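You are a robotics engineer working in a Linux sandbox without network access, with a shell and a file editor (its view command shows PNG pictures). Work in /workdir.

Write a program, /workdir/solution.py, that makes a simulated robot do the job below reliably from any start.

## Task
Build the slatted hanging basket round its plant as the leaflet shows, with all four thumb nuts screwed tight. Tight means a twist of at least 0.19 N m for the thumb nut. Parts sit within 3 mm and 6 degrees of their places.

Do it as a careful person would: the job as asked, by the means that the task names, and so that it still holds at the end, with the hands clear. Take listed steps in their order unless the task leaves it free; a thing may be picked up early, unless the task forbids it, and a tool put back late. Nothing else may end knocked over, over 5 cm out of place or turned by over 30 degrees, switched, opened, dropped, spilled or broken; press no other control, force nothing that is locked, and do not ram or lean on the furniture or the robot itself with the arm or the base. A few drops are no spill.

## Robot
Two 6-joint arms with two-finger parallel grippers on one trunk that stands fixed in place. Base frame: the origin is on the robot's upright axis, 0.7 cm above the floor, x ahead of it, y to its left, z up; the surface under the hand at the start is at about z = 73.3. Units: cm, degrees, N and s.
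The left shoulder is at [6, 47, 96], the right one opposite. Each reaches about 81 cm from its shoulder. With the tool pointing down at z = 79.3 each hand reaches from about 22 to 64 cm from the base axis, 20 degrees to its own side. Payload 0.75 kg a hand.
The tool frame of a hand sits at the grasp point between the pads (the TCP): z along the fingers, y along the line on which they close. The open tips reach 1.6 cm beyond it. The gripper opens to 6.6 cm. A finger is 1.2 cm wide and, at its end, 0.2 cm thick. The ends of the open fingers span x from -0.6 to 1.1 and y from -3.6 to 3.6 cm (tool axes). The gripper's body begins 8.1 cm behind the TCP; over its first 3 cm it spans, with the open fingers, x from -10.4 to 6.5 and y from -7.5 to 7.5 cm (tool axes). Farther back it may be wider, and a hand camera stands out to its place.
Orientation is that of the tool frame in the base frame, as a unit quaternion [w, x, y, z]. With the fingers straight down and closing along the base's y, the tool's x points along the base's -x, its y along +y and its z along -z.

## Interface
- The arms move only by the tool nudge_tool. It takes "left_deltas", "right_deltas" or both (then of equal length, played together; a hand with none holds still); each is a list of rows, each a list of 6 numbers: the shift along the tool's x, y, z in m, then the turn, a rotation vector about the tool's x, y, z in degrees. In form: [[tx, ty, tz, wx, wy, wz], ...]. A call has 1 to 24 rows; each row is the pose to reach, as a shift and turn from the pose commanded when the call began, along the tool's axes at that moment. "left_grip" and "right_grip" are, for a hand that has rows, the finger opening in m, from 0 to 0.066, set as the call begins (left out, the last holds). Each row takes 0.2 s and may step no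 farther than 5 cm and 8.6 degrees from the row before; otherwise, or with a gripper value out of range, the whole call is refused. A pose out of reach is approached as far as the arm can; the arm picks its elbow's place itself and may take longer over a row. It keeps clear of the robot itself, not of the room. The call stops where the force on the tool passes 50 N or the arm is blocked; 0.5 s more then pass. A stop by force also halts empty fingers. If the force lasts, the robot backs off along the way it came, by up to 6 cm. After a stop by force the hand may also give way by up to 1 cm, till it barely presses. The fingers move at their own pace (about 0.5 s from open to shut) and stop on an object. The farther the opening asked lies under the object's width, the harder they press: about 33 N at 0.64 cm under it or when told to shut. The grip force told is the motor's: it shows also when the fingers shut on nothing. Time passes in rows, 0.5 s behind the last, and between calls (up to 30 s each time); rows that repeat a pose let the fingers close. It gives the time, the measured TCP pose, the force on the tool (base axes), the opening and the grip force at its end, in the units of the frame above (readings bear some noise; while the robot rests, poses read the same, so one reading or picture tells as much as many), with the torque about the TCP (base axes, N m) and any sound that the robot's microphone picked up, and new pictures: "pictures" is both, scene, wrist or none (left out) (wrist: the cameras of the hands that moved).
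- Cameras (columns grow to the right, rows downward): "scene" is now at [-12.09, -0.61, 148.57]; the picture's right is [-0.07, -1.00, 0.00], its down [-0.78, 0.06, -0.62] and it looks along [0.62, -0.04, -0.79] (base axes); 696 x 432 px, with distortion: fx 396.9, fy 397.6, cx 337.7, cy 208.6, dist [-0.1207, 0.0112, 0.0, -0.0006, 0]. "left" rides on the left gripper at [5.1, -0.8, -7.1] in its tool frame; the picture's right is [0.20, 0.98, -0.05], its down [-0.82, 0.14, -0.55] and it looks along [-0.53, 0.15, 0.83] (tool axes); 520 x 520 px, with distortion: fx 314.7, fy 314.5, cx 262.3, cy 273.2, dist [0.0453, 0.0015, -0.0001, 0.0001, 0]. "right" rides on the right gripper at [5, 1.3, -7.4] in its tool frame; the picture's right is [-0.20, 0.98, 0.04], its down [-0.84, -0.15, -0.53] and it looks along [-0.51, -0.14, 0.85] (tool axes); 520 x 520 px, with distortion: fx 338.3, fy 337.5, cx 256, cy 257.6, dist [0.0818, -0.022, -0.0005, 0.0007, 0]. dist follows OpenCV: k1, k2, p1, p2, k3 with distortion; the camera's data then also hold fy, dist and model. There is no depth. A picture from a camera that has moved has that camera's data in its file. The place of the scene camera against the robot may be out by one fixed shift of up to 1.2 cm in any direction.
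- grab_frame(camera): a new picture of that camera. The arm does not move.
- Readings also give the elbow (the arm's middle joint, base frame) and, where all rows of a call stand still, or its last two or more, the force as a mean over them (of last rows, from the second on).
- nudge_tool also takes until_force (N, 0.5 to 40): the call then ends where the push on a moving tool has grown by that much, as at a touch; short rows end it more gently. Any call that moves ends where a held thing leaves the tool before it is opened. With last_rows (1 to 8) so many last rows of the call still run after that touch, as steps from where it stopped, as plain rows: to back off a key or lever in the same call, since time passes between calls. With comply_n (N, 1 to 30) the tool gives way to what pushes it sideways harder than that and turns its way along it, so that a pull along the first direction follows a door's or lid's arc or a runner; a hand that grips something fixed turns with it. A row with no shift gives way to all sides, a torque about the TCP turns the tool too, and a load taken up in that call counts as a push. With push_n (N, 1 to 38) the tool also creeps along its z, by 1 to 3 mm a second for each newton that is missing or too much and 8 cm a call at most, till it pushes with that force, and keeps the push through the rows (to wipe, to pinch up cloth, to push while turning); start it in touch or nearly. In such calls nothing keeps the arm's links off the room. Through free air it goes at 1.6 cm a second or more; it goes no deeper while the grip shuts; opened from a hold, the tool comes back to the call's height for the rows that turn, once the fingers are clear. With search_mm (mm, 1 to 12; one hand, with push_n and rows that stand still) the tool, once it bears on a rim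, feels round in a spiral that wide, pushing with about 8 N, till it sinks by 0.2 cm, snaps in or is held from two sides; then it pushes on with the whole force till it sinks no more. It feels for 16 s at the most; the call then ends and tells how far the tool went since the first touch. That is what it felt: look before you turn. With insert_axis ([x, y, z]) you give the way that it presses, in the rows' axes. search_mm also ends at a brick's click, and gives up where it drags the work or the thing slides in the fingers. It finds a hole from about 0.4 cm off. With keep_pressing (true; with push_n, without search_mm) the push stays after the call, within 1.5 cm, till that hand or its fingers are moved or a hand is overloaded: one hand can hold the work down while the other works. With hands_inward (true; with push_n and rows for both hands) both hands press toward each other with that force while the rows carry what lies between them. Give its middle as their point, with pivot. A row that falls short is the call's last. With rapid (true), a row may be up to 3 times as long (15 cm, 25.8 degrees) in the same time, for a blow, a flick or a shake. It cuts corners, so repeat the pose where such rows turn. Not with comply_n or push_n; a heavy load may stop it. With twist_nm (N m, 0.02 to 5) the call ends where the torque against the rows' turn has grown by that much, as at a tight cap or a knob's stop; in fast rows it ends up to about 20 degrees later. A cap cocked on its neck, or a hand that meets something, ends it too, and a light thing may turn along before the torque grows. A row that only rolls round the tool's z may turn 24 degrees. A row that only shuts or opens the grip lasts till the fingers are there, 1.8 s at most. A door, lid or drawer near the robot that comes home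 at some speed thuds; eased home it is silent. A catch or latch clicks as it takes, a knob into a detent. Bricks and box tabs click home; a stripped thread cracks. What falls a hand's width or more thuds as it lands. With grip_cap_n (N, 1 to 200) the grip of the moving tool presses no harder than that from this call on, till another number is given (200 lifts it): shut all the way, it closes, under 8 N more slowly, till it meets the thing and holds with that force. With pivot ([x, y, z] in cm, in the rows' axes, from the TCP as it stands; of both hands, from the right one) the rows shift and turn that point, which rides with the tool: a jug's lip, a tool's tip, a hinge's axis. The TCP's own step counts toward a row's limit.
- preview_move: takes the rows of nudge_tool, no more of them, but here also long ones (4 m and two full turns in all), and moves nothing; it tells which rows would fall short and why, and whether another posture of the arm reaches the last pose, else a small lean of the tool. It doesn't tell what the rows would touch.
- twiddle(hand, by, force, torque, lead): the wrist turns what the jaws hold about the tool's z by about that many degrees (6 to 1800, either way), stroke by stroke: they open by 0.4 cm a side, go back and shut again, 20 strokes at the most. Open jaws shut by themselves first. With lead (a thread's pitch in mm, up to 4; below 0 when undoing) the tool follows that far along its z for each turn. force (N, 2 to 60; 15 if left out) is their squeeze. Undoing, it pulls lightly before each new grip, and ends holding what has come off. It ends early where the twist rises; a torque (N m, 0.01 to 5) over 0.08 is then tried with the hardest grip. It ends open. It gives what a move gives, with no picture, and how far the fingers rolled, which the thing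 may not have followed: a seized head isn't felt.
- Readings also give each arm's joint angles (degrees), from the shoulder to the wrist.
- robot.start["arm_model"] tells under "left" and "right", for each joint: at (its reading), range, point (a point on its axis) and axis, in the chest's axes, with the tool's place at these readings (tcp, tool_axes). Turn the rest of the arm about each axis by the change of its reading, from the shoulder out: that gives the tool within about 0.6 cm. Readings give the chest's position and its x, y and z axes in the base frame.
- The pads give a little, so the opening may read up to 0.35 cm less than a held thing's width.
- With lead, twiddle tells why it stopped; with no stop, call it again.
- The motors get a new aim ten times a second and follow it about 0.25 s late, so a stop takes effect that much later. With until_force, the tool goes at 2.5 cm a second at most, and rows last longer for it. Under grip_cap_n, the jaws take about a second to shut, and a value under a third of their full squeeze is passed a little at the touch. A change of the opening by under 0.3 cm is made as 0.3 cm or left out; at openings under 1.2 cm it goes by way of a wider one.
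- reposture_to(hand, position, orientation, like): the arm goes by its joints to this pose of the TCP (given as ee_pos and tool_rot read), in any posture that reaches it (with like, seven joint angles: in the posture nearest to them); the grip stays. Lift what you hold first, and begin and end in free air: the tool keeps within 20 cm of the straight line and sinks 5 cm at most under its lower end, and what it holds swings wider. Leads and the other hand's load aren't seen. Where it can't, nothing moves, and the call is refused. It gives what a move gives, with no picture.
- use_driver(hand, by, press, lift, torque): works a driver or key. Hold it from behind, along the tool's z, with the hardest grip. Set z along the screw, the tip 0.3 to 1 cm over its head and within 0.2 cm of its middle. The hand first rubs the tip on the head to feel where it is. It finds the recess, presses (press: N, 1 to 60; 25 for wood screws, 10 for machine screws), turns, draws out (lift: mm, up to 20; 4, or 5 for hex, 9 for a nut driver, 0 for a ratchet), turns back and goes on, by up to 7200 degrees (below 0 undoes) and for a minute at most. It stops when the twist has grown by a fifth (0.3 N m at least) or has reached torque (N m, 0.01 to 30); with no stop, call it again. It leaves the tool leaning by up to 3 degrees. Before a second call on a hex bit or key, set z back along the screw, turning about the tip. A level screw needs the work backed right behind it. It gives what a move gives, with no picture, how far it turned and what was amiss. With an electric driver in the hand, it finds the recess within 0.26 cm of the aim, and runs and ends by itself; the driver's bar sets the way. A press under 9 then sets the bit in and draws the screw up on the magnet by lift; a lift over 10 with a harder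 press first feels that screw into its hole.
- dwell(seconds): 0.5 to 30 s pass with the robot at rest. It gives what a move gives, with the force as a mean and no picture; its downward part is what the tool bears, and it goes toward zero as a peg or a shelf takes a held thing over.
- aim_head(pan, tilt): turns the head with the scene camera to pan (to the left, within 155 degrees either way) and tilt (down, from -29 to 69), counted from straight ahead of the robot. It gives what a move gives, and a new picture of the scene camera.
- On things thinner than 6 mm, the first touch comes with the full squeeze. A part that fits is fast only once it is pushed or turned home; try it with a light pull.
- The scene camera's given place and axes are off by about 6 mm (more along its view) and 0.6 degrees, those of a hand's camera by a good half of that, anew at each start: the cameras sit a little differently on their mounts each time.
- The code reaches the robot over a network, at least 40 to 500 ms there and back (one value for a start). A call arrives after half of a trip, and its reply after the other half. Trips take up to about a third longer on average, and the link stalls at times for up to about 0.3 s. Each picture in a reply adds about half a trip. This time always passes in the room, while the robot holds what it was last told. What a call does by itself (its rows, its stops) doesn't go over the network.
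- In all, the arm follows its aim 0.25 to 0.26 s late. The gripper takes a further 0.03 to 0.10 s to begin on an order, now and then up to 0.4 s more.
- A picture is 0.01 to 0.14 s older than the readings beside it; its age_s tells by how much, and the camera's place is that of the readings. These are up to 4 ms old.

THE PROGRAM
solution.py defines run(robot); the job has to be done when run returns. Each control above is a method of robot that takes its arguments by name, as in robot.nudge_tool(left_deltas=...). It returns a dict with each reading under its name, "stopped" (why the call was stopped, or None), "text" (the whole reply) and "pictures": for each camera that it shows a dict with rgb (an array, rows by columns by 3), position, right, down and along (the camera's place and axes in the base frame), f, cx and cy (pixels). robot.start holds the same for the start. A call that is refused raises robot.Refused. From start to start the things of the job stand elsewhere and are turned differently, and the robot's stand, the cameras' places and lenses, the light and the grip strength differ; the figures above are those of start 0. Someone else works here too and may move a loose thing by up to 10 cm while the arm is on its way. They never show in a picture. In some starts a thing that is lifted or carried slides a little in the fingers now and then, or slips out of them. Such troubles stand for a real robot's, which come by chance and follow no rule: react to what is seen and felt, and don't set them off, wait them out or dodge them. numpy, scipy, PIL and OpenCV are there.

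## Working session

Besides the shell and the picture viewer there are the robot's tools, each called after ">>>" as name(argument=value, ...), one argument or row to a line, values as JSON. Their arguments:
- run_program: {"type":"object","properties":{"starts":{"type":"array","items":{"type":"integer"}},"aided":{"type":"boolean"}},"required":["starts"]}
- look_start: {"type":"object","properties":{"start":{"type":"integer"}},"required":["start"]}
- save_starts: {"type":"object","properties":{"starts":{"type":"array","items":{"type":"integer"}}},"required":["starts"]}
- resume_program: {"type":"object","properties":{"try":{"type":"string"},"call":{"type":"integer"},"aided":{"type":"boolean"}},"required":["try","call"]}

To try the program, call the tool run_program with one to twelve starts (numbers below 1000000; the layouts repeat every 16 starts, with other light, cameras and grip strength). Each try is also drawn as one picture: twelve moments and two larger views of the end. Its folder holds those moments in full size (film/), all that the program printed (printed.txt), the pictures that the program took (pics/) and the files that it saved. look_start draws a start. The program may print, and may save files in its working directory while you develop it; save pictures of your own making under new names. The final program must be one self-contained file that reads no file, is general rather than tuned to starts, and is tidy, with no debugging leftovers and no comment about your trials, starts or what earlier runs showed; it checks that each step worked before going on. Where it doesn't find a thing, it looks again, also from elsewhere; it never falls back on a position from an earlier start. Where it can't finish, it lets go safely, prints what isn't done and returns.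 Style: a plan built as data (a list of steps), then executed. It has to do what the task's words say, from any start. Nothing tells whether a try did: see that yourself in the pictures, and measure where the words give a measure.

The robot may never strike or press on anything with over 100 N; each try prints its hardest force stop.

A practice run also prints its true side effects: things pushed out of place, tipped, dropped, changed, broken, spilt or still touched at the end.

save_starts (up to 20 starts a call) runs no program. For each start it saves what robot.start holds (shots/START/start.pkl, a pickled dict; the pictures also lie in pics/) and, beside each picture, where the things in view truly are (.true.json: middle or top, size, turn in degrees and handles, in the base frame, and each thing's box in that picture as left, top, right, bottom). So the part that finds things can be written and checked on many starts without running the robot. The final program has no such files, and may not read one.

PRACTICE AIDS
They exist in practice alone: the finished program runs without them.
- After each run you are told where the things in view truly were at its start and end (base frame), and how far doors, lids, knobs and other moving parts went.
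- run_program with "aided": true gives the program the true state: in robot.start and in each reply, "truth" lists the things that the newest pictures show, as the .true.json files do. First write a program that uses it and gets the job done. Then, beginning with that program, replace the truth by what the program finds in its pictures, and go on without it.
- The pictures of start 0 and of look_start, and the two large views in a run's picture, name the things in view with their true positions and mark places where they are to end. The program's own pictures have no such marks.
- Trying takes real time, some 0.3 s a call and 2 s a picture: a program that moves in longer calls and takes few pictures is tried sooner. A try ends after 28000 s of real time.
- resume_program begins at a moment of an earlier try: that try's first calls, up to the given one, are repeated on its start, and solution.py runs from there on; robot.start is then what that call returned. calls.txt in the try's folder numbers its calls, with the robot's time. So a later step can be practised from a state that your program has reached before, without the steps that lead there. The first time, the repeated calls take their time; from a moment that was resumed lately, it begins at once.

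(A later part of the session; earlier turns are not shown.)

```bash
cd /workdir && cat src/60_bench.py src/70_choose.py
```

```text
# ---------------------------------------------------------------- the table and what is on it

KIT = {"brown": 8, "white": 4, "strap": 2, "nut": 4}
PLATFORM = (0, 0, 20, 62, 0.1, 0, 84)       # the robot's own stand, as a prism
FOREARM_RADIUS = 4.0
MAT = 20.0
ON_TABLE = (0.4, 0.4, 0.3, 0.4, 0.4, 2, 0)  # spread of a part that a chart has shown
ROUND_ON_TABLE = (0.3, 0.3, 0.3, 0, 0, 0, 0)
POT_ON_TABLE = (0.8, 0.8, 0.25, 0.7, 0.7, 0, 0)


def spread_on_table(kind):
    return np.array({"nut": ROUND_ON_TABLE, "plant": POT_ON_TABLE}.get(kind, ON_TABLE))


def views_onto(point, views, steep=0.5, most=8):
    """The views that show a point best."""
    good = [view for view in views if unit(point - view.pose.p)[2] < -steep and view.shows(view.project(point), 20)]
    return sorted(good, key=lambda view: norm(point - view.pose.p))[:most]


def morph(mask, operation, size):
    return cv2.morphologyEx(mask.astype(np.uint8), operation,
                            cv2.getStructuringElement(cv2.MORPH_ELLIPSE, (size, size))) > 0


class Bench:
    """What is known of the table: its extent, the tall things that stand on it, and the parts."""

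    CELL = 0.3

    def __init__(self, views, height):
        self.height, self.parts, self.floor, self.site = height, [], None, None
        self.measured = False       # whether the floor has been measured from close by where it now stands
        chart = self.chart(views, 0.0)
        paint = morph(cv2.blur(chart.like("table"), (5, 5)) > 0.55, cv2.MORPH_OPEN, 5)
        patches = ndimage.label(morph(paint, cv2.MORPH_DILATE, 9))[0]
        paint &= patches == np.bincount(patches[patches > 0]).argmax()
        hull = cv2.convexHull(cv2.findNonZero(paint.astype(np.uint8)))
        self.points, top = chart.points, cv2.fillConvexPoly(np.zeros(paint.shape, np.uint8), hull, 1) > 0
        covered = ndimage.label(morph(top & ~paint, cv2.MORPH_OPEN, 25))[0]
        at_the_back = covered[~np.pad(top, ((0, 8), (0, 0)))[8:]]
        tall = morph(np.isin(covered, at_the_back[at_the_back > 0]), cv2.MORPH_DILATE, 11)
        tall = morph(tall & ~paint, cv2.MORPH_OPEN, 11)
        self.from_tall = ndimage.distance_transform_edt(~tall) * self.CELL if tall.any() else np.full(top.shape, 99.0)
        self.from_edge = ndimage.distance_transform_edt(top) * self.CELL
        self.open = (self.from_edge > 0.9) & (self.from_tall > 1)
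        self.from_mat = self._from_mat((chart.like("strap") - 1.2 * paint + 0.1) * self.open)

    def chart(self, views, height, hiding=()):
        return Chart(views, [49, 0, self.height + height], (40, 112), self.CELL, 0.45, hiding)

    def _from_mat(self, evidence):
        """Each place's distance from the edge of the square mat, below zero on the mat."""
        around = np.stack(np.meshgrid(*[np.arange(-52, 53) * self.CELL] * 2, [0], indexing="ij"), -1)[:, :, 0]
        fits = []
        for yaw in range(0, 90, 2):
            square = np.abs(around @ rot_z(yaw)).max(-1) < MAT / 2
            score = cv2.filter2D(evidence, -1, square.astype(float))
            fits.append((score.max(), yaw, score.argmax()))
        _, yaw, index = max(fits)
        return np.abs((self.points - self.points.reshape(-1, 3)[index]) @ rot_z(yaw)).max(-1) - MAT / 2

    def look_up(self, layer, points):
        index = np.round((points[..., :2] - self.points[0, 0, :2]) / self.CELL).astype(int)
        return layer[index[..., 0].clip(0, layer.shape[0] - 1), index[..., 1].clip(0, layer.shape[1] - 1)]

    def loose(self, *kinds):
        return [part for part in self.parts
                if not part.built and part is not self.floor and (part.kind in kinds or not kinds)]

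    def built_at(self, kind, seat):
        """The part that has been put into a seat, if there is one."""
        return next((part for part in self.parts
                     if part.built and part.kind == kind and norm(part.pose.p - self.floor.at(seat.p)) < 0.5), None)

    def fit_basket(self, views, spread):
        """The floor moved so that it, its rods and the slats and straps on them suit the views, and the share that does."""
        floor, built = self.floor, [part for part in self.parts if part.built]
        edges = [model_edges("floor"), model_edges("rods")]
        for part in built:
            if part.kind not in ("plant", "nut"):
                seat, own = floor.pose.inverse @ part.pose, model_edges(part.kind)[::2]
                own = own[np.hypot(np.abs(own[:, 0, 0]) - ROD, own[:, 0, 1]) > 0.7] @ seat.R.T
                own[:, 0] += seat.p / floor.scale
                edges.append(own)
        return fit_edges(floor, views, spread, self.edges_in_sight(floor, np.vstack(edges), views))

    def edges_in_sight(self, part, edges, views):
        room = Room(self, [self.floor, *(other for other in self.parts if other.built and other is not part)])
        return [edges[~room.hides(part.at(edges[:, 0]), view.pose.p)] for view in views]

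    def move_basket(self, pose):
        """Note a new pose of the floor, with all that is built on it."""
        change = pose @ self.floor.pose.inverse
        for part in self.parts:
            if part.built:
                part.pose = change @ part.pose
        self.floor.pose = pose

    def find_basket(self, views):
        """See that the basket stands where it did; else look for it round its plant."""
        def fitted(pose):
            self.move_basket(pose)
            near = views_onto(pose(UP * 5), views, 0.35, 3)
            return self.fit_basket(near, (0.9, 0.9, 0.3, 0.6, 0.6, 4, 0)) if near else (replace(self.floor), 0.0)

        last = self.floor.pose
        fits = [fitted(last)]
        if fits[0][1] < 0.6:
            places = self.points[::3, ::3][norm(self.points[::3, ::3] - last.p) < 18]
            plant = find_plant(views, places + UP * self.floor.size[2], self.floor.scale)
            for turn in range(-90, 91, 10) if plant else ():
                fits.append(fitted(Pose([*plant.pose.p[:2], last.p[2]], rot_z(last.yaw + turn))))
        floor, share = max(fits, key=lambda fit: fit[1])
        dev.log("find basket", len(fits), share, floor.pose.p - last.p, floor.pose.yaw - last.yaw)  # DEV
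        moved = share > 0.45 and norm(floor.pose(CORNERS) - last(CORNERS)).max() > 0.9
        self.move_basket(floor.pose if moved else last)
        self.measured &= not moved

    def take_stock(self, views):
        """Find anew the floor, with what is built on it, and all loose parts."""
        self.parts = [part for part in self.parts if part.built]
        if self.parts:
            self.find_basket(views)
        else:
            self.measured = False
            found = self.chart(views, SIZE["floor"][2]).match("floor", 1.0, self.open)
            if not found:
                raise Setback("the basket's floor is nowhere to be seen")
            floor = found[0][1]
            self.floor = fit_edges(floor, views_onto(floor.pose.p, views), (0.5, 0.5, 0.4, 1, 1, 2, 0.04))[0]
        self.parts.append(self.floor)
        scale = self.floor.scale
        under_floor = np.abs(self.floor.pose.inverse(self.points)[..., :2]).max(-1) < 7.8 * scale
        allowed = self.open & ~under_floor
        if not any(part.kind == "plant" for part in self.parts):
            plant = find_plant(views, self.points[::3, ::3][allowed[::3, ::3]], scale)
            if plant:
                self.parts.append(fit_edges(plant, views_onto(plant.at(UP * 4), views, 0.3), POT_ON_TABLE)[0])
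                allowed &= norm((self.points - self.parts[-1].pose.p)[..., :2]) > 3
        hiding = [part for part in self.parts if part is not self.floor]
        raised = self.chart(views, 1.3, hiding)
        for kind, count in KIT.items():
            count -= sum(part.kind == kind for part in self.parts)
            chart = self.chart(views, 0.3, hiding) if kind == "strap" else raised
            found = []
            for score, part in chart.match(kind, scale, allowed)[:count + 4]:
                part.pose.p[2] = self.height
                part, share = fit_edges(part, views_onto(part.pose.p, views, most=4), spread_on_table(kind))
                found += [(score + 2 * share, part)] * (share > 0.35)
            self.parts += [part for _, part in sorted(found, key=lambda one: -one[0])[:count]]


class Room:
    """The free space among some parts, the tall things on the table and the robot's stand."""

    def __init__(self, bench, parts):
        self.bench = bench
        frames = [Pose()] + [part.pose for part in parts for _ in PRISMS[part.kind]]
        sizes = np.vstack([PLATFORM] + [np.array(PRISMS[part.kind]) * part.scale for part in parts])
        self.axes = np.array([frame.R for frame in frames])
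        self.middles = np.array([frame([x, y, (low + high) / 2]) for frame, (x, y, *_, low, high) in zip(frames, sizes)])
        self.halves, self.radii = np.c_[sizes[:, 2:4], (sizes[:, 6] - sizes[:, 5]) / 2], sizes[:, 4]

    def _gaps(self, points, which=slice(None)):
        beyond = np.abs((points - self.middles[which, None]) @ self.axes[which]) - self.halves[which, None]
        aside = norm(np.maximum(beyond[..., :2], 0)) - self.radii[which, None]
        return np.where((aside > 0) & (beyond[..., 2] > 0), np.hypot(aside, beyond[..., 2]),
                        np.maximum(aside, beyond[..., 2]))

    def gaps(self, points, enough=6.0):
        """How far each point is from the nearest thing; the table's top doesn't count."""
        middle = (points.min(0) + points.max(0)) / 2
        near = self._gaps(middle[None])[:, 0] < norm(points - middle).max() + enough
        tall = np.maximum(self.bench.look_up(self.bench.from_tall, points), points[:, 2] - self.bench.height - 32)
        return np.minimum(self._gaps(points, near).min(0, initial=enough), tall)

    def hides(self, points, eye):
        """Which of these points are hidden from an eye."""
        start, ray = (points - self.middles[:, None]) @ self.axes, unit(eye - points) @ self.axes + 1e-9
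        halves = (self.halves + np.outer(self.radii, [0.8, 0.8, 0]) - 0.03)[:, None]
        entry, leave = np.sort([(-halves - start) / ray, (halves - start) / ray], 0)
        return ((entry.max(-1) < leave.min(-1)) & (leave.min(-1) > 0)).any(0)

    def around(self, arm, motors, opening, load=None):
        """The least gap between the arm, with its load if one is given, and anything else."""
        tool = arm.pose_at(motors)
        fingers = tool(np.vstack([finger_points(round(opening, 1), side) for side in (-1, 1)]))
        body = tool(arm.body)
        gap = min(self.gaps(fingers).min(), self.gaps(body).min() - 0.3, body[:, 2].min() - self.bench.height - 0.3,
                  self.gaps(arm.forearm(motors), 10).min() - FOREARM_RADIUS)
        return gap if load is None else min(gap, self.gaps(tool(load)).min())

    def strain(self, arm, pose, grasp, lift=2.5, least=0.35):
        """How awkward it is to take or leave a part at this pose; infinite if it can't be done."""
        tool = pose @ grasp.tool
        stations = []
        for station in (tool, tool.raised(lift), tool @ Pose([0, 0, -grasp.approach])):
            stations.append(arm.solve(station, margin=3))
            if stations[-1] is None:
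                return np.inf
        gap = np.inf
        for motors in stations:
            gap = min(gap, self.around(arm, motors, grasp.opening))
            if gap < least:
                return np.inf
        elbow, wrist = np.min(stations, 0)[[2, 4]]
        return 2 * ramp(gap, 1.5, 0.3) + ramp(stations[0][1], 64, 68) + ramp(elbow, 50, 26) + 1.5 * ramp(wrist, 30, 12)

    def route(self, arm, goal, opening, load=None):
        """Motor angles along a clear way to a pose, as low as the things in between allow."""
        start, end, best, least = arm.pose, arm.reach(goal), None, 0.6
        ends = [self.around(arm, motors, opening, load) for motors in (arm.motors, end)]
        tips = np.vstack([finger_points(round(opening, 1), -1), finger_points(round(opening, 1), 1)]
                         + ([] if load is None else [load]))
        lowest = min(start(tips)[:, 2].min() - 0.3, goal(tips)[:, 2].min() - 0.3, self.bench.height + 2.5)
        heights = (0, 7, 12, 16.5, 20, 23.5, 27)
        if norm((goal.p - start.p)[:2]) > 16:
            heights = heights[4 if load is None else 1:]
        for backing, height in itertools.product((0, 6, 12), heights):
            stops = [self.lifted(arm, pose @ Pose([0, 0, -backing]), tips, height) for pose in (start, goal)]
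            if not all(stops):
                continue
            path = (arm.way(arm.motors, stops[0]) + arm.sweep(arm.reach(stops[0]), arm.reach(stops[1]))
                    + arm.way(arm.reach(stops[1]), goal))
            lack = 0.0
            for before, after in zip([arm.motors] + path, path):
                for motors in ((before + after) / 2, after):
                    tool = arm.pose_at(motors)
                    wanted = min(1.8, *(gap - 0.2 + 0.1 * norm(tool.p - pose.p) for gap, pose in zip(ends, (start, goal))))
                    lack = max(lack, wanted - self.around(arm, motors, opening, load), lowest - tool(tips)[:, 2].min())
                if lack >= least:
                    break
            if lack < least:
                best, least = path, lack
            if least <= 0:
                break
        if best is None:
            raise Setback(f"there is no clear way for the {arm.side} arm")
        return best

    def lifted(self, arm, pose, tips=((0, 0, 0),), height=0.0):
        """The pose lifted until these tool points are so high over the table, drawn in as far as reach demands."""
        pose = pose.raised(max(0.0, self.bench.height + height - pose(tips)[:, 2].min()))
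        inward = unit((arm.shoulder - pose.p) * [1, 1, 0])
        poses = (pose.shifted(inward * pull) for pull in range(0, 16, 2))
        return next((pose for pose in poses if arm.solve(pose) is not None), None)


# ---------------------------------------------------------------- choosing grasps and places

SITE_ROOM = 9.5            # half the width of the square that is cleared for the floor


def seat_of(kind, layer, side):
    """Where a part belongs in the floor's frame, at scale 1. Layers count from the floor, whose boards run along x."""
    height = SIZE["floor"][2] + min(layer, 6) * SIZE["brown"][2]
    if kind == "plant":
        return Pose(UP * height)
    if kind == "nut":
        return Pose(CORNERS[side] + UP * (height + SIZE["strap"][2]))
    turn = rot_z(90 if kind in SLATS and layer % 2 == 0 else 0)
    return Pose(turn @ [0, side * ROD, height], turn)


def seat_poses(floor, kind, seat):
    """The poses in which a part sits in its seat, one for each way round."""
    step = {"plant": 10, "nut": 15}.get(kind, 180)
    return [floor.pose @ Pose(seat.p * floor.scale, seat.R @ rot_z(yaw)) for yaw in range(0, 360, step)]


def rod_height(floor, seat):
    """How far the rods' ends stand above a seat."""
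    return (ROD_TOP - seat.p[2]) * floor.scale


class Planner:
    """Chooses which hand takes what, how, and where it is put."""

    def __init__(self, bench, arms):
        self.bench, self.arms = bench, arms
        self.builder = min(arms, key=lambda arm: arm.reach_to(bench.floor.pose.p))

    def room(self, without=None, adding=()):
        parts = [part for part in self.bench.parts if part is not without]
        return Room(self.bench, parts + list(adding))

    def room_for(self, part):
        """The room for the hand that takes a part."""
        return self.room(part, [replace(part, kind="rods")] * (part.kind == "floor"))

    def takes(self, arm, part, grasps=None, most=40):
        """The ways in which an arm can take a part, as (cost, grasp), the best first."""
        room, ways = self.room_for(part), []
        for grasp in grasps_of(part.kind, part.scale) if grasps is None else grasps:
            if arm.reach_to(part.pose(grasp.tool.p)) < 78 and len(ways) < most:
                cost = grasp.cost + room.strain(arm, part.pose, grasp)
                if cost < np.inf:
                    ways.append((cost, grasp))
        return sorted(ways, key=lambda way: way[0])

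    def fittings(self, floor, kind, seat, room):
        """The grasps with which the builder can bring a part to its seat.

        Each comes with its cost, the part's pose in the seat and how far above it the hand must let go.
        """
        arm, top, ways, tried = self.builder, rod_height(floor, seat), {}, {}
        drops = {"plant": [0], "strap": [0], "nut": [top]}.get(kind, [0, 0.7, 1.4, 2.1, 2.8, 3.5])

        def judge(pose, grasp):
            if arm.solve((pose @ grasp.tool).raised(top + 2.5), margin=3) is None:
                return np.inf, 0
            costs = ((room.strain(arm, pose.raised(drop), grasp, top - drop + 1, 0.6) + drop, drop) for drop in drops)
            return next((cost for cost in costs if cost[0] < np.inf), (np.inf, 0))

        for grasp in grasps_of(kind, floor.scale):
            for pose in seat_poses(floor, kind, seat) if grasp.builds else ():
                key = tuple(np.round((pose @ grasp.tool)(np.eye(3) * 10).ravel(), 2))
                if key not in tried:
                    tried[key] = judge(pose, grasp)
                if tried[key][0] < ways.get(grasp, [np.inf])[0]:
                    ways[grasp] = (tried[key][0], pose, tried[key][1])
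        return ways

    def suits(self, floor, spare=0):
        """Whether the builder could do all the work on the floor where it stands."""
        for tip in floor.at(CORNERS + UP * ROD_TOP):
            facing = rot_z(heading(tip - self.builder.shoulder))
            motors = self.builder.solve(Pose(tip + UP * 3, facing @ FINGERS_DOWN), margin=3)
            if motors is None or motors[2] < 42 + spare:
                return False
        room = Room(self.bench, [floor, Part("plant", floor.pose.raised(floor.size[2]), floor.scale)])
        return all(self.fittings(floor, "brown", seat_of("brown", layer, side), room)
                   for layer in (0, 1) for side in (-1, 1))

    def within_reach(self, part, among):
        """Whether a hand could take a part if only these things stood round it."""
        room = Room(self.bench, [other for other in among if other is not part])
        return any(room.strain(arm, part.pose, grasp) < np.inf for grasp in grasps_of(part.kind, part.scale)
                   for arm in self.arms if arm.reach_to(part.pose(grasp.tool.p)) < 78)

    def floor_grasp(self, site, among):
        """The builder's best grasp for carrying the floor to a site among these parts, if it has one."""
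        floor = self.bench.floor
        ways = [(grasp.cost, grasp) for grasp in grasps_of("floor", floor.scale)]
        for pose in (floor.pose, site):
            room = Room(self.bench, [*among, Part("rods", pose, floor.scale)])
            ways = [(cost + room.strain(self.builder, pose, grasp), grasp) for cost, grasp in ways if cost < np.inf]
        cost, grasp = min(ways, key=lambda way: way[0], default=(np.inf, None))
        return grasp if cost < np.inf else None

    def choose_site(self):
        """Choose the builder and where it is to build. Returns that pose, and the floor's grasp if it has to move."""
        bench, floor = self.bench, self.bench.floor
        self.builder = min(self.arms, key=lambda arm: arm.reach_to(floor.pose.p))
        hemmed_in = [part for part in bench.loose() if not self.within_reach(part, [floor]) and self.within_reach(part, [])]
        if not hemmed_in and self.suits(floor) and self._firm_ground(floor.pose.p[None], floor.pose.R)[0]:
            return floor.pose, None
        places = bench.points[::5, ::5].reshape(-1, 3)
        off_reach = np.abs(self.builder.reach_to(places) - 42)
        good = (off_reach < 7) & (bench.look_up(bench.from_tall, places) > 18)
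        places, off_reach, sites = places[good], off_reach[good], []
        for turn in range(-45, 46, 15):
            facing = rot_z(floor.pose.yaw + turn)
            cost = norm(places - floor.pose.p) / 8 + abs(turn) / 40 + off_reach / 6
            cost += 3 * ~self._firm_ground(places, facing)
            cost[bench.look_up(bench.from_edge, places) < 13] = np.inf
            for part in bench.loose():
                cost += np.abs(((part.skin() - places[:, None]) @ facing)[..., :2]).max(-1).min(-1) < SITE_ROOM
            sites += [(value, Pose(place, facing)) for value, place in zip(cost, places) if value < np.inf]
        for _, pose in sorted(sites, key=lambda site: site[0])[:300]:
            there = replace(floor, pose=pose)
            if (self.suits(there, spare=5) and self.floor_grasp(pose, [])
                    and all(self.within_reach(part, [replace(there, scale=floor.scale * 1.15)]) for part in hemmed_in)):
                return pose, self.floor_grasp(pose, [])
        raise Setback("there is no place within reach to build the basket")

    def _firm_ground(self, places, facing):
        """Where the floor wouldn't rock on the mat's edge."""
        corners = places[:, None] + CORNERS * 1.3 * self.bench.floor.scale @ facing.T
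        return ((self.bench.look_up(self.bench.from_mat, corners).min(1) > 0)
                | (self.bench.look_up(self.bench.from_mat, places) < -4))

    def in_the_way(self):
        """The parts that lie on the site, or that no hand could take once the basket stands there."""
        bench = self.bench
        basket = Part("basket", bench.site, bench.floor.scale)
        for part in sorted(bench.loose(), key=lambda part: part.kind != "plant"):
            near = np.abs(bench.site.inverse(part.skin())[:, :2]).max(1).min()
            if not bench.measured and bench.site is not bench.floor.pose and (
                    near < SITE_ROOM or part.kind == "plant" and not self.floor_grasp(bench.site, [part])):
                yield part
            elif not self.within_reach(part, [replace(basket, kind="floor") if part.kind == "plant" else basket]):
                yield part

    def free_spots(self, part, arms):
        """Poses in which a part can lie on the table, the handiest for these arms first."""
        bench = self.bench
        room = self.room(part, [Part("basket", bench.site, part.scale)])
        places = bench.points[::6, ::6].reshape(-1, 3)
        places = places[np.max([np.abs(arm.reach_to(places) - 46) for arm in arms], 0) < 22]
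        gaps = np.array([room.gaps(row + UP * 0.2) for row in bench.points[::2, ::2]]).repeat(2, 0).repeat(2, 1)
        length, width, _ = part.size
        spots = []
        for yaw in range(0, 360, 15) if length > width else range(0, 360, 30):
            spine = places[:, None] + np.linspace(-0.5, 0.5, 9)[:, None] * (length - width) * rot_z(yaw)[:, 0]
            gap = np.minimum(bench.look_up(gaps, spine), bench.look_up(bench.from_edge, spine) - 2).min(1) - width / 2
            from_mat = bench.look_up(bench.from_mat, spine)
            level = (from_mat.min(1) > width / 2 + 1) | (from_mat.max(1) < -width / 2 - 1) & (part.kind != "strap")
            cost = np.max([np.abs(arm.reach_to(places) - 44) for arm in arms], 0) - 2 * np.minimum(gap, 3.5)
            cost += norm(places - part.pose.p) / 10 + abs(wrap(yaw - part.pose.yaw)) / 90
            cost += np.where(level, 0, 3 if part.kind in SLATS else np.inf)
            cost += 0.5 * np.maximum(0, 19 - norm((places - bench.site.p)[:, :2]))
            spots += [(value, place, yaw) for value, place in zip(cost[gap > 1.5], places[gap > 1.5]) if value < np.inf]
        return (Pose(place, rot_z(yaw)) for _, place, yaw in sorted(spots, key=lambda spot: spot[0])[:2500])

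    def shift(self, part, wanted):
        """A move (arm, grasp, spot) after which the builder can take a part with one of the wanted grasps.

        Failing that, one after which it can take the part in any way.
        """
        ways = {arm: self.takes(arm, part, most=24) for arm in self.arms}
        ways = {arm: found for arm, found in ways.items() if found}
        movers = sorted(ways, key=lambda arm: ways[arm][0][0] + 1.5 * (arm is not self.builder))
        now = self.room(part)
        later = self.room(part, [Part("floor" if part.kind == "plant" else "basket", self.bench.site, part.scale)])
        for grasps, ease in ((wanted, 1.2), (wanted, 4), (grasps_of(part.kind, part.scale)[:60], 4)):
            for arm in movers:
                for spot in self.free_spots(part, {arm, self.builder}):
                    if any(later.strain(self.builder, spot, grasp, least=0.9) < ease for grasp in grasps):
                        cost, grasp = min(((cost + now.strain(arm, spot, grasp, least=0.7), grasp)
                                           for cost, grasp in ways[arm]), key=lambda way: way[0])
                        if cost < ways[arm][0][0] + ease:
                            return arm, grasp, spot
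        return None
```

```bash
cd /workdir && cat src/80_hand.py src/85_build.py
```

```text
# ---------------------------------------------------------------- handling parts

POT_GRIP, FULL_GRIP = 8, 200            # N
# How far a part may sit off its expected place in the fingers: shifts and turns in the tool's axes.
IN_HAND = np.array([0.2, 0.12, 0.2, 1.0, 2.0, 1.0])


def spread_about(centre, amounts):
    """Shifts and turns about a frame given in a part's own frame, as rows for fit_edges."""
    changes = [centre.nudged(step) @ centre.inverse for step in np.diag(amounts) if step.any()]
    return [np.r_[change.p, to_rotvec(change.R), 0] for change in changes]


def levelled(pose):
    return Pose(pose.p, rot_z(pose.yaw))


class Hand:
    """What one arm can do with parts: look at them, take them, carry them and set them down."""

    def __init__(self, arm, planner):
        self.arm, self.planner, self.bench = arm, planner, planner.bench
        self.part = self.grasp = self.hold = None       # what it holds, how, and its pose in the tool frame

    def travel(self, goal, **options):
        """Go to a pose along a clear way."""
        load = replace(self.part, pose=self.hold).skin() if self.part else None
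        opening = max(self.arm.gap, options.get("grip", 0))
        return self.arm.follow(self.planner.room(self.part).route(self.arm, goal, opening, load), hold=2, **options)

    def viewpoint(self, point, turn, distance=13.0, aside=0.0):
        """A free pose of the tool, turned about like this, from which its camera sees a point."""
        room = self.planner.room(self.part)
        load = replace(self.part, pose=self.hold).skin() if self.part else None
        outward = unit((point - self.arm.shoulder) * [1, 1, 0])
        options = itertools.product((0, -3, 3, -6, 6, 10), (0, 2, 4, 6, 9, -3), (0, 8, 16, -8, -16, -28), (0, -25, 25))
        for farther, pull, tilt, yaw in sorted(options, key=lambda option: np.abs(option) @ [1, 1, 0.33, 0.2]):
            leaning = from_rotvec(np.cross(outward, UP) * tilt) @ rot_z(yaw) @ turn
            pose = Pose(point - leaning @ [-3, aside, distance + farther] - outward * pull, leaning)
            motors = self.arm.solve(pose, margin=2)
            if motors is not None and room.around(self.arm, motors, self.arm.gap if self.part else WIDE_OPEN, load) > 1.5:
                return pose
        raise Setback(f"the {self.arm.side} hand finds no place to look from")

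    def inspect(self, part, turn):
        """Look at a part on the table from close by and measure where it is."""
        top = part.pose(UP * part.size[2])
        distance = 17 if part.kind in ("floor", "plant") else 13
        view = self.travel(self.viewpoint((part.pose.p + top) / 2, turn, distance), grip=WIDE_OPEN, look=True)
        seeds = [part]
        if part.kind != "plant":
            chart = Chart([view], top, (12, 12), 0.2, 0.3)
            for _, found in chart.match(part.kind, part.scale, norm(chart.points - top) < 1.8, 0.3)[:1]:
                skew = 0 if part.kind == "nut" else wrap(found.pose.yaw - part.pose.yaw, 180)
                seeds.append(replace(part, pose=Pose(found.pose.p, rot_z(part.pose.yaw + skew))))
        fits = [fit_edges(seed, [view], spread_on_table(part.kind)) for seed in seeds]
        self._accept(part, *max(fits, key=lambda fit: fit[1]), view)

    @staticmethod
    def _accept(part, measured, share, view):
        dev.fit("look", part, measured, share, view)  # DEV
        if share < 0.5:
            raise Setback(f"{NAMES[part.kind]} doesn't look as expected")
        part.pose, part.view = levelled(measured.pose), view

    def take(self, part, grasp):
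        """Pick a part up from the table."""
        arm, planned = self.arm, part.pose
        self.inspect(part, (part.pose @ grasp.tool).R)
        back = Pose([0, 0, -grasp.approach])
        path = self.planner.room_for(part).route(arm, part.pose @ grasp.tool @ back, grasp.opening)
        view = arm.follow(path, hold=2, grip=grasp.opening, look=True)
        self._accept(part, *fit_edges(part, [part.view, view, view], spread_on_table(part.kind) / 2), view)
        tool = part.pose @ grasp.tool
        fine = 0.06 if part.kind == "nut" else 0.15
        arm.settle(tool @ back, 0.15, slack=0.4, tries=3)
        arm.slide(tool @ Pose([0, 0, -0.3]), step=0.8, hold=1)
        if norm(arm.pose.p - tool.p) > 0.9:
            raise Setback(f"the fingers met something on their way to {NAMES[part.kind]}")
        arm.settle(tool, fine, slack=0.1, tries=4)
        dev.log("at grasp", (tool.inverse @ arm.pose).p, arm.force)  # DEV
        slip = arm.pose.inverse @ tool
        self.part, self.grasp = part, grasp
        self.hold = Pose(slip.p * [1, 0, 1], rot_y(to_rotvec(slip.R)[1])) @ grasp.tool.inverse
        arm.rest(2, grip=0, grip_cap_n=POT_GRIP if part.kind == "plant" else FULL_GRIP)
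        dev.log("gap", arm.gap, grasp.width)  # DEV
        self._check_grip()
        part.view = arm.slide(arm.pose.raised(2.5), step=1.0, hold=1, look=True)

    def _check_grip(self):
        if not -0.35 - 0.06 * self.grasp.width < self.arm.gap - self.grasp.width < 0.35:
            raise Setback(f"the fingers don't hold {NAMES[self.part.kind]} as they should")

    def measure_hold(self, views, amounts=IN_HAND):
        """Measure how the part sits in the fingers, and blank it out of these views."""
        self._check_grip()
        views = [view.in_tool_frame() for view in views]
        amounts = amounts * ([1, 1, 1, 1, 1, 0] if self.part.kind == "nut" else 1)
        held, share = replace(self.part, pose=self.hold), 0.0
        for widening in (1, 3):
            fit = fit_edges(replace(held, pose=self.hold), views, spread_about(self.hold.inverse @ Pose(UP * 0.7), amounts * widening))
            if fit[1] > share + 0.06:
                held, share = fit
        dev.fit("hold", replace(held, pose=self.hold), held, share, views[-1])  # DEV
        if share < 0.5:
            raise Setback(f"{NAMES[self.part.kind]} has slid in the fingers")
        self.hold = held.pose
        for view in views:
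            view.blank(held.skin())

    def lower(self, pose, depth):
        """Let the tool down to this pose, and on by up to depth, until the load bears. Returns how far above it is."""
        arm = self.arm
        arm.slide(pose.raised(0.3), step=0.8, hold=1, learn=False)
        for height in np.arange(0, -depth, -0.25):
            arm.slide(pose.raised(height), hold=1, learn=False)
            dev.log("lower", height, arm.pose.p - pose.p, arm.force)  # DEV
            if arm.pose.p[2] - pose.p[2] > height + 0.3:
                break
        return arm.pose.p[2] - pose.p[2]

    def release(self):
        self.arm.rest(2, grip=self.grasp.opening, grip_cap_n=FULL_GRIP)
        self.part = None

    def back_off(self):
        self.arm.follow(self.arm.way(self.arm.motors, self.arm.pose @ Pose([0, 0, -self.grasp.approach])))

    def give_up(self):
        """Draw back from whatever the hand was doing, and lay down the loose part that it may still hold."""
        arm = self.arm
        if self.grasp and arm.gap < self.grasp.opening - 0.3 and (not self.part or arm.gap < 0.12):
            arm.press(np.zeros(3))
            self.release()
        arm.follow(arm.way(arm.motors, self.planner.room().lifted(arm, arm.pose.raised(3))), learn=False)
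        arm.anchor()
        if self.part:
            room = self.planner.room(self.part)
            self.put_down(next(spot for spot in self.planner.free_spots(self.part, [arm])
                               if room.strain(arm, spot, self.grasp, least=0.7) < np.inf))

    def put_down(self, spot):
        """Set the held part on the table."""
        part, tool = self.part, spot @ self.grasp.tool
        tool = tool.raised(spot.p[2] - replace(part, pose=tool @ self.hold).skin()[:, 2].min())
        self.travel(tool.raised(2.2))
        self._check_grip()
        self.lower(tool, 0.8)
        part.pose = Pose([*self.arm.pose(self.hold.p)[:2], spot.p[2]], spot.R)
        self.release()
        self.back_off()


# ---------------------------------------------------------------- building

# Twists in N m: the sign that a nut has come down, the least that counts as tight (0.19 and a margin), the aim.
SEATED, TIGHT, SNUG = 0.13, 0.26, 0.31
# Sideways shifts and turns with which one try after another is aimed at a hole.
TRIES = [(0, 0, 0), (0, 0, 0), (0.1, 0, 0), (-0.1, 0, 0), (0, 0.07, 0.6), (0, -0.07, -0.6), (0, 0.1, 0), (0, -0.1, 0)]


class Builder(Hand):
    """The hand that builds parts into the basket."""

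    def measure_floor(self):
        """Measure from several sides how the floor stands."""
        floor = self.bench.floor
        facing = heading(floor.pose.p - self.arm.shoulder)
        turns = [rot_z(facing + yaw) @ FINGERS_DOWN for yaw in (0, -50, 50)]
        views = []
        if not any(part.built for part in self.bench.parts):
            self.inspect(floor, turns.pop(0))
            views.append(floor.view)
        views += [self.view_basket(turn) for turn in turns]
        measured, share = self.bench.fit_basket(views, (0.3, 0.3, 0.2, 0.7, 0.7, 1.2, 0))
        dev.basket(self.bench, floor.pose, measured, share, views)  # DEV
        if share < 0.55:
            raise Setback("the basket's floor isn't where it was")
        self.bench.move_basket(measured.pose)
        self.bench.site, self.bench.measured = measured.pose, True

    def view_basket(self, turn):
        return self.travel(self.viewpoint(self.bench.floor.at(UP * ROD_TOP), turn, 11), grip=WIDE_OPEN, look=True)

    def measure_basket(self, views, pivot=None):
        """Find where the basket has slid to since it was last measured, or how far it has turned about a pivot."""
        bench, floor, site = self.bench, self.bench.floor, self.bench.site
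        top = Pose(UP * ROD_TOP * floor.scale)
        middle = [*floor.pose(top.p)[:2], site(top.p)[2]]
        last = Pose(middle, rot_z(floor.pose.yaw - site.yaw) @ site.R) @ top.inverse
        guesses = [(last, 0.25), (last, 0.7)]
        if pivot is not None:
            guesses += [(Pose(pivot, rot_z(-turn)) @ last.shifted(-pivot), 0.5) for turn in range(6, 100, 6)]
        measured, share = replace(floor, pose=last), 0.0
        for count, (guess, drift) in enumerate(guesses):
            if count < 2 or share < 0.62:
                bench.move_basket(guess)
                fit = bench.fit_basket(views, spread_about(top, (drift, drift, 0.1, 0.3, 0.3, 5 * drift)))
                if fit[1] > share + 0.05:
                    measured, share = fit
        bench.move_basket(measured.pose if share >= 0.5 else last)
        dev.basket(bench, last, measured, share, views)  # DEV
        if share < 0.5:
            raise Setback("the basket isn't where it was")

    def over(self, seat, height):
        """The tool's pose that has the held part so high above its seat."""
        return self.bench.floor.pose @ seat.raised(height) @ self.hold.inverse

    def line_up(self, seat, height):
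        """Bring the held part above its seat, measuring both on the way."""
        tool, floor = self.over(seat, height), self.bench.floor
        aside = np.sign(tool.inverse(floor.pose.p)[1]) * 2.5
        views = [self.travel(self.viewpoint(floor.at(UP * ROD_TOP), tool.R, 11, aside), look=True),
                 self.travel(tool, look=True)]
        self.measure_hold(views)
        self.measure_basket(views)

    def set_plant(self, seat, drop):
        """Stand the pot in its ring."""
        arm, ring = self.arm, (RING_TOP - SIZE["floor"][2]) * self.part.scale
        self.measure_hold([self.part.view])
        self.travel(self.over(seat, 13))
        for x, y, _ in TRIES:
            view = arm.slide(self.over(seat, ring + 1.2), step=1.5, hold=2, look=True)
            self.measure_hold([view])
            aimed = seat.shifted([2 * x, 2 * y, 0])
            arm.slide(self.over(aimed, ring + 0.4), step=0.5, hold=1)
            arm.settle(self.over(aimed, ring + 0.4), 0.06, [self.hold.p], slack=0.25, tries=6)
            if self.lower(self.over(aimed, 0), 0.6) < 0.6:
                self.commit(seat)
                self.release()
                return self.back_off()
        raise Setback("the pot doesn't go into its ring")

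    def thread(self, seat, drop):
        """Slide a slat or a strap down over its two rods."""
        arm, top = self.arm, ROD_TOP * self.part.scale - seat.p[2]
        self.measure_hold([self.part.view])
        for x, y, yaw in TRIES:
            self.line_up(seat, top + 2.2)
            ahead = -np.sign(self.hold.R[0, 0])
            if self._enter(seat @ Pose([x, y * ahead, 0], rot_z(yaw)), top):
                self.commit(seat)
                arm.slide(self.over(seat, min(drop + 0.15, top - 0.9)), step=0.8, hold=1, learn=False)
                dev.log("down", drop, self.arm.pose.p - self.over(seat, drop + 0.15).p, self.arm.force)  # DEV
                self.release()
                clear = self.bench.floor.at(UP * ROD_TOP)[2] + 3
                return arm.slide(arm.pose.raised(max(2.5, clear - arm.pose.p[2])), step=1.5)
            arm.slide(arm.pose.raised(2.5), step=0.8, learn=False)
        raise Setback(f"{NAMES[self.part.kind]} doesn't go over its rods")

    def _enter(self, seat, top):
        """Lower the held part onto the rods' ends. Tells whether both went into its holes."""
        arm, before = self.arm, self.hold
        holes = self.hold(np.array([[-ROD, 0, 0], [ROD, 0, 0]]) * self.part.scale)
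        arm.slide(self.over(seat, top + 0.45), step=0.6, hold=1)
        arm.settle(self.over(seat, top + 0.35), 0.045, holes)
        dev.log("settled", (arm.pose(holes) - self.over(seat, top + 0.35)(holes)).ravel())  # DEV
        for depth in (0.3, 0.9):
            tool = self.over(seat, top - depth)
            view = arm.slide(tool, step=0.35, hold=1, learn=False, look=depth > 0.5)
            dev.log("depth", depth, (arm.pose(holes) - tool(holes)).ravel(), arm.force)  # DEV
            if arm.pose.p[2] - tool.p[2] + arm.force[2] / 40 > 0.55:
                return False
        self.measure_hold([view])
        return abs(to_rotvec(before.R.T @ self.hold.R)[1]) < 2.8

    def commit(self, seat):
        """From here on the held part belongs to the basket, and is not to be carried off again."""
        self.part.pose, self.part.built = self.bench.floor.pose @ seat, True
        self.part = None

    def check_seat(self, part):
        """See that a part sits in its seat, if need be from several sides."""
        middle, views, turn = part.pose(UP * part.size[2] / 2), [], self.arm.pose.R
        for yaw in (0, -45, 45):
            views.append(self.travel(self.viewpoint(middle, turn, 16), grip=WIDE_OPEN, look=True))
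            self.measure_basket(views)
            edges = self.bench.edges_in_sight(part, model_edges(part.kind), views)
            measured, share = fit_edges(part, views, (0.06, 0.06, 0.4, 0.5, 2, 0.4, 0), edges)
            dev.fit("seat", part, measured, share, views[-1])  # DEV
            if share > 0.55 and np.abs(measured.skin() - part.skin())[:, 2].max() < 0.55:
                return
            turn = rot_z(heading(middle - self.arm.shoulder) + yaw) @ FINGERS_DOWN
        raise Setback(f"{NAMES[part.kind]} doesn't sit in its seat")

    def turning_range(self, tool):
        """The widest run of the last joint's angles in which the hand stays clear of the plant and the leaflet."""
        room = Room(self.bench, [part for part in self.bench.parts if part.kind == "plant"])
        motors = self.arm.reach(Pose(tool.p, self.along_rods(tool.p)))
        angles = np.arange(-160, 161, 8)
        runs = ndimage.label([room.around(self.arm, np.r_[motors[:5], angle], 3.5) > 0.2 for angle in angles])[0]
        if np.bincount(runs, runs > 0).max() < 8:
            raise Setback("there is no room to turn a nut")
        return angles[runs == np.bincount(runs, runs > 0).argmax()][[0, -1]]

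    def along_rods(self, place, angle=0.0):
        """The turn of a tool at this place that points down the rods, with its last joint at this angle."""
        floor = self.bench.floor.pose
        turn = floor.R @ rot_z(heading(place - self.arm.shoulder) - floor.yaw) @ FINGERS_DOWN
        return turn @ rot_z(angle - self.arm.reach(Pose(place, turn))[5])

    def start_nut(self, seat, top):
        """Set the held nut on its rod and give it its first turn."""
        arm, floor, tool = self.arm, self.bench.floor, self.over(seat, 0)
        self.measure_hold([self.part.view])
        first, last = self.turning_range(tool)
        seat = seat @ Pose(R=rot_z(-heading(tool.R.T @ self.along_rods(tool.p, max(first, -135))[:, 0])))
        for x, y, _ in TRIES:
            self.line_up(seat, top + 2.2)
            aimed = seat.shifted([x, y, 0])
            arm.slide(self.over(aimed, top + 0.45), step=0.6, hold=1)
            arm.settle(self.over(aimed, top + 0.35), 0.045, [self.hold.p])
            arm.slide(self.over(aimed, top - 0.7), step=0.3, hold=1, learn=False)
            dev.log("pressed", arm.pose.p - self.over(seat, top).p, arm.force, first, last)  # DEV
            if floor.pose.inverse(arm.pose(self.hold.p))[2] < seat.p[2] + top - 0.28:
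                self.commit(seat)
                arm.press(-4 * UP)
                arm.roll(last)
                arm.press(np.zeros(3))
                return arm.rest(2, grip=self.grasp.width + 1)
            arm.slide(arm.pose.raised(2.5), step=0.8, learn=False)
        raise Setback("a nut doesn't go onto its rod")

    def tighten(self, nut):
        """Turn a nut that is on its rod, stroke by stroke, until the wrist feels it tight. Returns the twist."""
        arm, opening, grip = self.arm, nut.size[1] + 1, UP * (HUB_TOP + 0.25 + FINGERTIP)
        first, last = self.turning_range(nut.pose @ Pose(grip))
        if norm(arm.pose.p - nut.pose(grip)) > 1.5:
            turn = self.along_rods(nut.pose(grip), (first + last) / 2)
            self.measure_basket([self.view_basket(turn),
                                 self.travel(Pose(nut.pose(grip + 3 * UP), turn), grip=opening, look=True)])
            arm.settle(Pose(nut.pose(grip + 2 * UP), turn), 0.1, tries=4)
            arm.slide(Pose(nut.pose(grip), turn), step=0.6, hold=1)
        twist, weight = 0.0, 16.0
        for _ in range(int(5500 / (last - first))):
            height = self.measure_nut(nut, arm.rest(2, grip=opening, look=True))
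            if twist >= TIGHT:
                break
            arm.settle(Pose(nut.pose(grip), self.along_rods(nut.pose(grip), arm.motors[5])), 0.12, tries=4)
            arm.roll(first)
            arm.rest(2, grip=0)
            twist, weight = self.stroke(last, twist, weight)
        arm.rest(2, grip=opening)
        arm.slide(arm.pose.raised(3.5), step=1.0)
        dev.log("TIGHT", twist, height)  # DEV
        if twist < TIGHT or height > 0.5:
            raise Setback("a nut doesn't come tight on its strap")
        return twist

    def stroke(self, last, twist, weight):
        """Turn the gripped nut on until it is snug or the wrist at its end.

        Meanwhile the hand weighs on the basket, down and a little inward, so that it doesn't turn along.
        Returns the twist that was reached and the weight for the next stroke.
        """
        arm, floor, twists, slow = self.arm, self.bench.floor, [0.0], int(twist > SEATED)
        before, inward = arm.pose.p, unit((floor.pose.p - arm.pose.p) * [1, 1, 0])
        arm.press((0.06 * inward - UP) * weight)
        while arm.aim[5] < last and slow < 9 and np.mean(twists[-2:]) < SNUG:
            if slow == 1:
                arm.press((0.16 * inward - UP) * weight * 1.35)
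            arm.roll(min(last, arm.aim[5] + (10 if slow else 40)))
            if arm.pose.p[2] < before[2] - 0.5:
                weight *= 0.7
                break
            twists.append(arm.twist)
            slow = slow + 1 if max(twists[-2:]) > SEATED else 0
        dev.log("stroke", np.array(twists[1:]), arm.force, arm.pose.p - before)  # DEV
        arm.press(np.zeros(3))
        self.bench.move_basket(floor.pose.shifted((arm.pose.p - before) * [1, 1, 0]))
        return np.convolve(twists, [0.5, 0.5]).max(), min(weight * 1.25, 24) if slow == 9 else weight

    def measure_nut(self, nut, view):
        """Measure the basket, and how high a nut on its rod still stands above its seat."""
        self.measure_basket([view], nut.pose.p)
        measured, share = fit_edges(nut, [view], (0.03, 0.03, 0.4, 0, 0, 0, 0))
        dev.fit("nut", nut, measured, share, view)  # DEV
        if share < 0.4:
            raise Setback("a nut isn't on its rod")
        return measured.pose.p[2] - nut.pose.p[2]
```

```bash
cd /workdir && cat src/90_job.py devlog.py
```

```text
# ---------------------------------------------------------------- the job

class Job:
    """The robot at its table. Each step of the plan is one of these methods."""

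    def __init__(self, robot):
        self.robot = robot
        self.arms = {side: Arm(robot, side) for side in ("left", "right")}
        self.bench = self.planner = self.busy = None
        self.hands, self.surveys = {}, 0

    def hand(self, arm):
        """The hand of this arm, once the other one is out of its way."""
        if self.busy is not arm:
            self.park()
        self.busy = arm
        return self.hands[arm]

    def park(self):
        if self.busy:
            self.hands[self.busy].travel(self.busy.above(*SURVEY_VIEWS[-1]))
        self.busy = None

    def look_round(self, places):
        """Pictures of the table from both hands, from slightly other places each time."""
        shift = np.array([7, -2, 1, 12, 0, 0]) * np.sin(2 * self.surveys)
        self.surveys += 1
        return [arm.swing(arm.above(*(place + shift)), hold=2, grip=WIDE_OPEN, look=True)
                for arm in self.arms.values() for place in places]

    def survey(self):
        for arm in self.arms.values():
            arm.slide(arm.pose.raised(max(0.0, SURVEY_VIEWS[0][2] - arm.pose.p[2])))
            arm.anchor()
            arm.swing(arm.above(*SURVEY_VIEWS[-1]))
        views = self.look_round(SURVEY_VIEWS)
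        height = calibrate(self.arms, views)
        for arm in self.arms.values():
            arm.balance = balance_of([view for view in views if view.arm is arm], height)
        bench = Bench(views, height)
        bench.take_stock(views)
        self.bench, self.planner = bench, Planner(bench, list(self.arms.values()))
        self.hands = {arm: Builder(arm, self.planner) for arm in self.arms.values()}
        dev.bench(bench, views)  # DEV

    def recover(self):
        """After a setback: empty the hand, and see anew where everything is."""
        self.let_go()
        if self.bench:
            self.bench.take_stock(self.look_round(SURVEY_VIEWS[::2]))
            dev.bench(self.bench, None)  # DEV

    def move(self, part, wanted=None):
        """Lay a part where the builder can take it with one of the wanted grasps. Tells whether there was a way."""
        move = self.planner.shift(part, wanted or [grasp for grasp in grasps_of(part.kind, part.scale) if grasp.builds])
        if move:
            arm, grasp, spot = move
            dev.log("MOVE", arm.side, part.kind, part.pose.p, "to", spot.p, spot.yaw, grasp.cost)  # DEV
            self.hand(arm).take(part, grasp)
            self.hand(arm).put_down(spot)
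        return move is not None

    def make_room(self):
        for part in self.planner.in_the_way():
            self.move(part)

    def set_floor(self):
        bench, planner = self.bench, self.planner
        bench.site, grasp = planner.choose_site()
        dev.log("SITE", planner.builder.side, bench.floor.pose.p, bench.site.p, bench.site.yaw - bench.floor.pose.yaw)  # DEV
        self.make_room()
        if grasp:
            self.hand(planner.builder).take(bench.floor, planner.floor_grasp(bench.site, bench.loose()) or grasp)
            self.hand(planner.builder).put_down(bench.site)
        self.hand(planner.builder).measure_floor()
        self.make_room()

    def builder(self):
        """The builder's hand, once the floor is known to stand where it can work on it."""
        if not self.bench.measured:
            if any(part.built for part in self.bench.parts):
                self.hand(self.planner.builder).measure_floor()
            else:
                self.set_floor()
        return self.hand(self.planner.builder)

    def fetch(self, kind, seat):
        """Bring a part of this kind into the builder's hand. Returns its pose in the seat and where to let go."""
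        bench, planner = self.bench, self.planner
        for _ in range(4):
            parts = sorted(bench.loose(kind), key=lambda part: planner.builder.reach_to(part.pose.p))
            if not parts:
                raise Setback(f"{NAMES[kind]} is missing")
            fittings = planner.fittings(bench.floor, kind, seat, planner.room(parts[0] if kind == "plant" else None))
            ways = [(cost + fittings[grasp][0], part, grasp)
                    for part in parts for cost, grasp in planner.takes(planner.builder, part, fittings)]
            if ways:
                cost, part, grasp = min(ways, key=lambda way: way[0])
                _, pose, drop = fittings[grasp]
                dev.log("TAKE", kind, part.pose.p, cost, grasp.cost, "drop", drop)  # DEV
                self.builder().take(part, grasp)
                return bench.floor.pose.inverse @ pose, drop
            if not fittings or not any(self.move(part, list(fittings)) for part in parts):
                break
        raise Setback(f"no hand can bring {NAMES[kind]} to its seat")

    def build_in(self, kind, seat):
        hand = self.builder()
        if not self.bench.built_at(kind, seat):
            put_in = {"plant": hand.set_plant, "nut": hand.start_nut}.get(kind, hand.thread)
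            put_in(*self.fetch(kind, seat))
        if kind != "nut":
            hand.check_seat(self.bench.built_at(kind, seat))

    def tighten(self, seat):
        twist = self.builder().tighten(self.bench.built_at("nut", seat))
        print(f"A nut is tight at {twist:.2f} N m.")

    def let_go(self):
        """Empty the hand and take it away from the work."""
        if self.busy:
            self.hands[self.busy].give_up()
            self.park()

    def attempt(self, action, arguments):
        """Carry out a step, recovering after each setback. Returns what kept it from being done, if anything did."""
        trouble = None
        for _ in range(ATTEMPTS):
            try:
                if trouble:
                    self.recover()
                action(self, *arguments)
                return None
            except Exception as error:
                trouble = error
                print(f"Setback: {error}.")
                dev.trouble(error)  # DEV
        return trouble


ATTEMPTS = 5
LAYERS = ("brown", "brown", "white", "white", "brown", "brown", "strap")
NUT_SEATS = [seat_of("nut", len(LAYERS), corner) for corner in range(4)]

PLAN = [("look over the table", Job.survey, ()),
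        ("stand the floor within reach", Job.set_floor, ()),
        ("stand the plant in its ring", Job.build_in, ("plant", seat_of("plant", 0, 0))),
        ("fetch what the basket would put out of reach", Job.make_room, ()),
        *[(f"thread {NAMES[kind]} of layer {layer + 1} on the rods", Job.build_in, (kind, seat_of(kind, layer, side)))
          for layer, kind in enumerate(LAYERS) for side in (-1, 1)],
        *[step for number, seat in enumerate(NUT_SEATS, 1)
          for step in ((f"start nut {number} on its rod", Job.build_in, ("nut", seat)),
                       (f"screw nut {number} tight", Job.tighten, (seat,)))],
        ("take the hands away", Job.let_go, ())]


def run(robot):
    robot = dev.begin(robot)  # DEV
    job = Job(robot)
    for done, (title, action, arguments) in enumerate(PLAN):
        job, skip = dev.step(job, done, title)  # DEV
        if skip: continue  # DEV
        trouble = job.attempt(action, arguments)
        if trouble:
            job.attempt(Job.let_go, ())
            print(f"Could not {title}: {trouble}.")
            print("Not done: " + "; ".join(step[0] for step in PLAN[done:]) + ".")
            return
    print("The basket is built round its plant, with all four nuts tight.")
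import numpy as np, cv2, os, time
np.set_printoptions(precision=2,suppress=True,linewidth=220)
robot=None;T0=time.time();ON=True
def n(): return robot.n if robot else 0
def log(*a):
    if ON: print(f'[{n()}]',*[round(float(x),2) if isinstance(x,(float,np.floating)) else x for x in a])
def draw(v,part=None,pts=(),m=None):
    from core import model_edges
    im=v.rgb[...,::-1].copy()
    if part is not None:
        m=model_edges(part.kind) if m is None else m;X=part.at(m[:,0]);f=np.einsum('nkj,nj->nk',m[:,2:]@part.pose.R.T,v.pose.p-X)>0;k=np.where(f.all(1),(m[:,2]*m[:,3]).sum(1)<.9,f.any(1))
        for p in v.project(X[k]):
            x,y=np.round(p).astype(int)
            if 0<=x<519 and 0<=y<519: im[y:y+2,x:x+1]=(255,255,0) if v.clear[y,x] else (0,0,255)
    for p in pts: cv2.drawMarker(im,tuple(np.round(v.project(p)).astype(int).clip(-999,999).tolist()),(0,0,255),0,9,1)
    return im
def save(tag,im):
    if robot: os.makedirs('d',exist_ok=True);cv2.imwrite(f'd/{n():04d}_{tag}.jpg',im)
def fit(tag,old,new,share,view):
    from core import to_rotvec
    d=old.pose.inverse@new.pose;log(tag,old.kind,'share',share,d.p,to_rotvec(d.R),*(['z',new.pose.p[2]] if tag=='look' else []));save(tag,draw(view,new))
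def basket(B,old,new,share,views):
    from core import to_rotvec,UP,ROD_TOP,Pose,model_edges
    t=Pose(UP*ROD_TOP*new.scale);d=(old@t).inverse@new.pose@t;log('basket',share,d.p,to_rotvec(d.R))
    ims=[draw(v,new,m=m) for v,m in zip(views[-2:],B.edges_in_sight(new,np.vstack([model_edges('floor'),model_edges('rods')]),views[-2:]))]
    for k,im in enumerate(ims): save(f'basket{k}',im)
    return ims
def bench(B,v):
    from t5 import plot
    log('bench',B.height,B.floor.scale,''.join(p.kind[0] for p in B.parts));v and save('bench',plot(B,v))
RESUME=None;LAST=99;LOG=None
def log(*a):
    if ON: print(f'[{n()}]',*[round(float(x),2) if isinstance(x,(float,np.floating)) else x for x in a],file=LOG)
def begin(r):
    global robot,LOG
    from dev import Rec
    robot=Rec(r);LOG=open('log.txt','w',buffering=1)
    if RESUME: robot.start=__import__('pickle').load(open('/workdir/shots/0/start.pkl','rb'))
    return robot
def step(job,k,title):
    import pickle
    global RESUME
    if RESUME:
        first,old=pickle.load(open(f'/workdir/runs/{RESUME[0]}/ck{RESUME[1]}.pkl','rb'))
        if k<first: return job,True
        job=old;robot.n=RESUME[1];job.robot=robot;RESUME=None;job.bench.__dict__.setdefault('measured',True)
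        for a in job.arms.values(): a.robot=robot;a.read(robot.last)
    if k>=LAST: return job,True
    log('=== STEP',k,title,'t',robot.last['clock'],'real',round(time.time()-T0))
    if k: pickle.dump((k,job),open(f'ck{robot.n}.pkl','wb'))
    return job,False
def trouble(e):
    import traceback
    log('!!! SETBACK',repr(e))
    if type(e).__name__!='Setback': traceback.print_exc(file=LOG)
```

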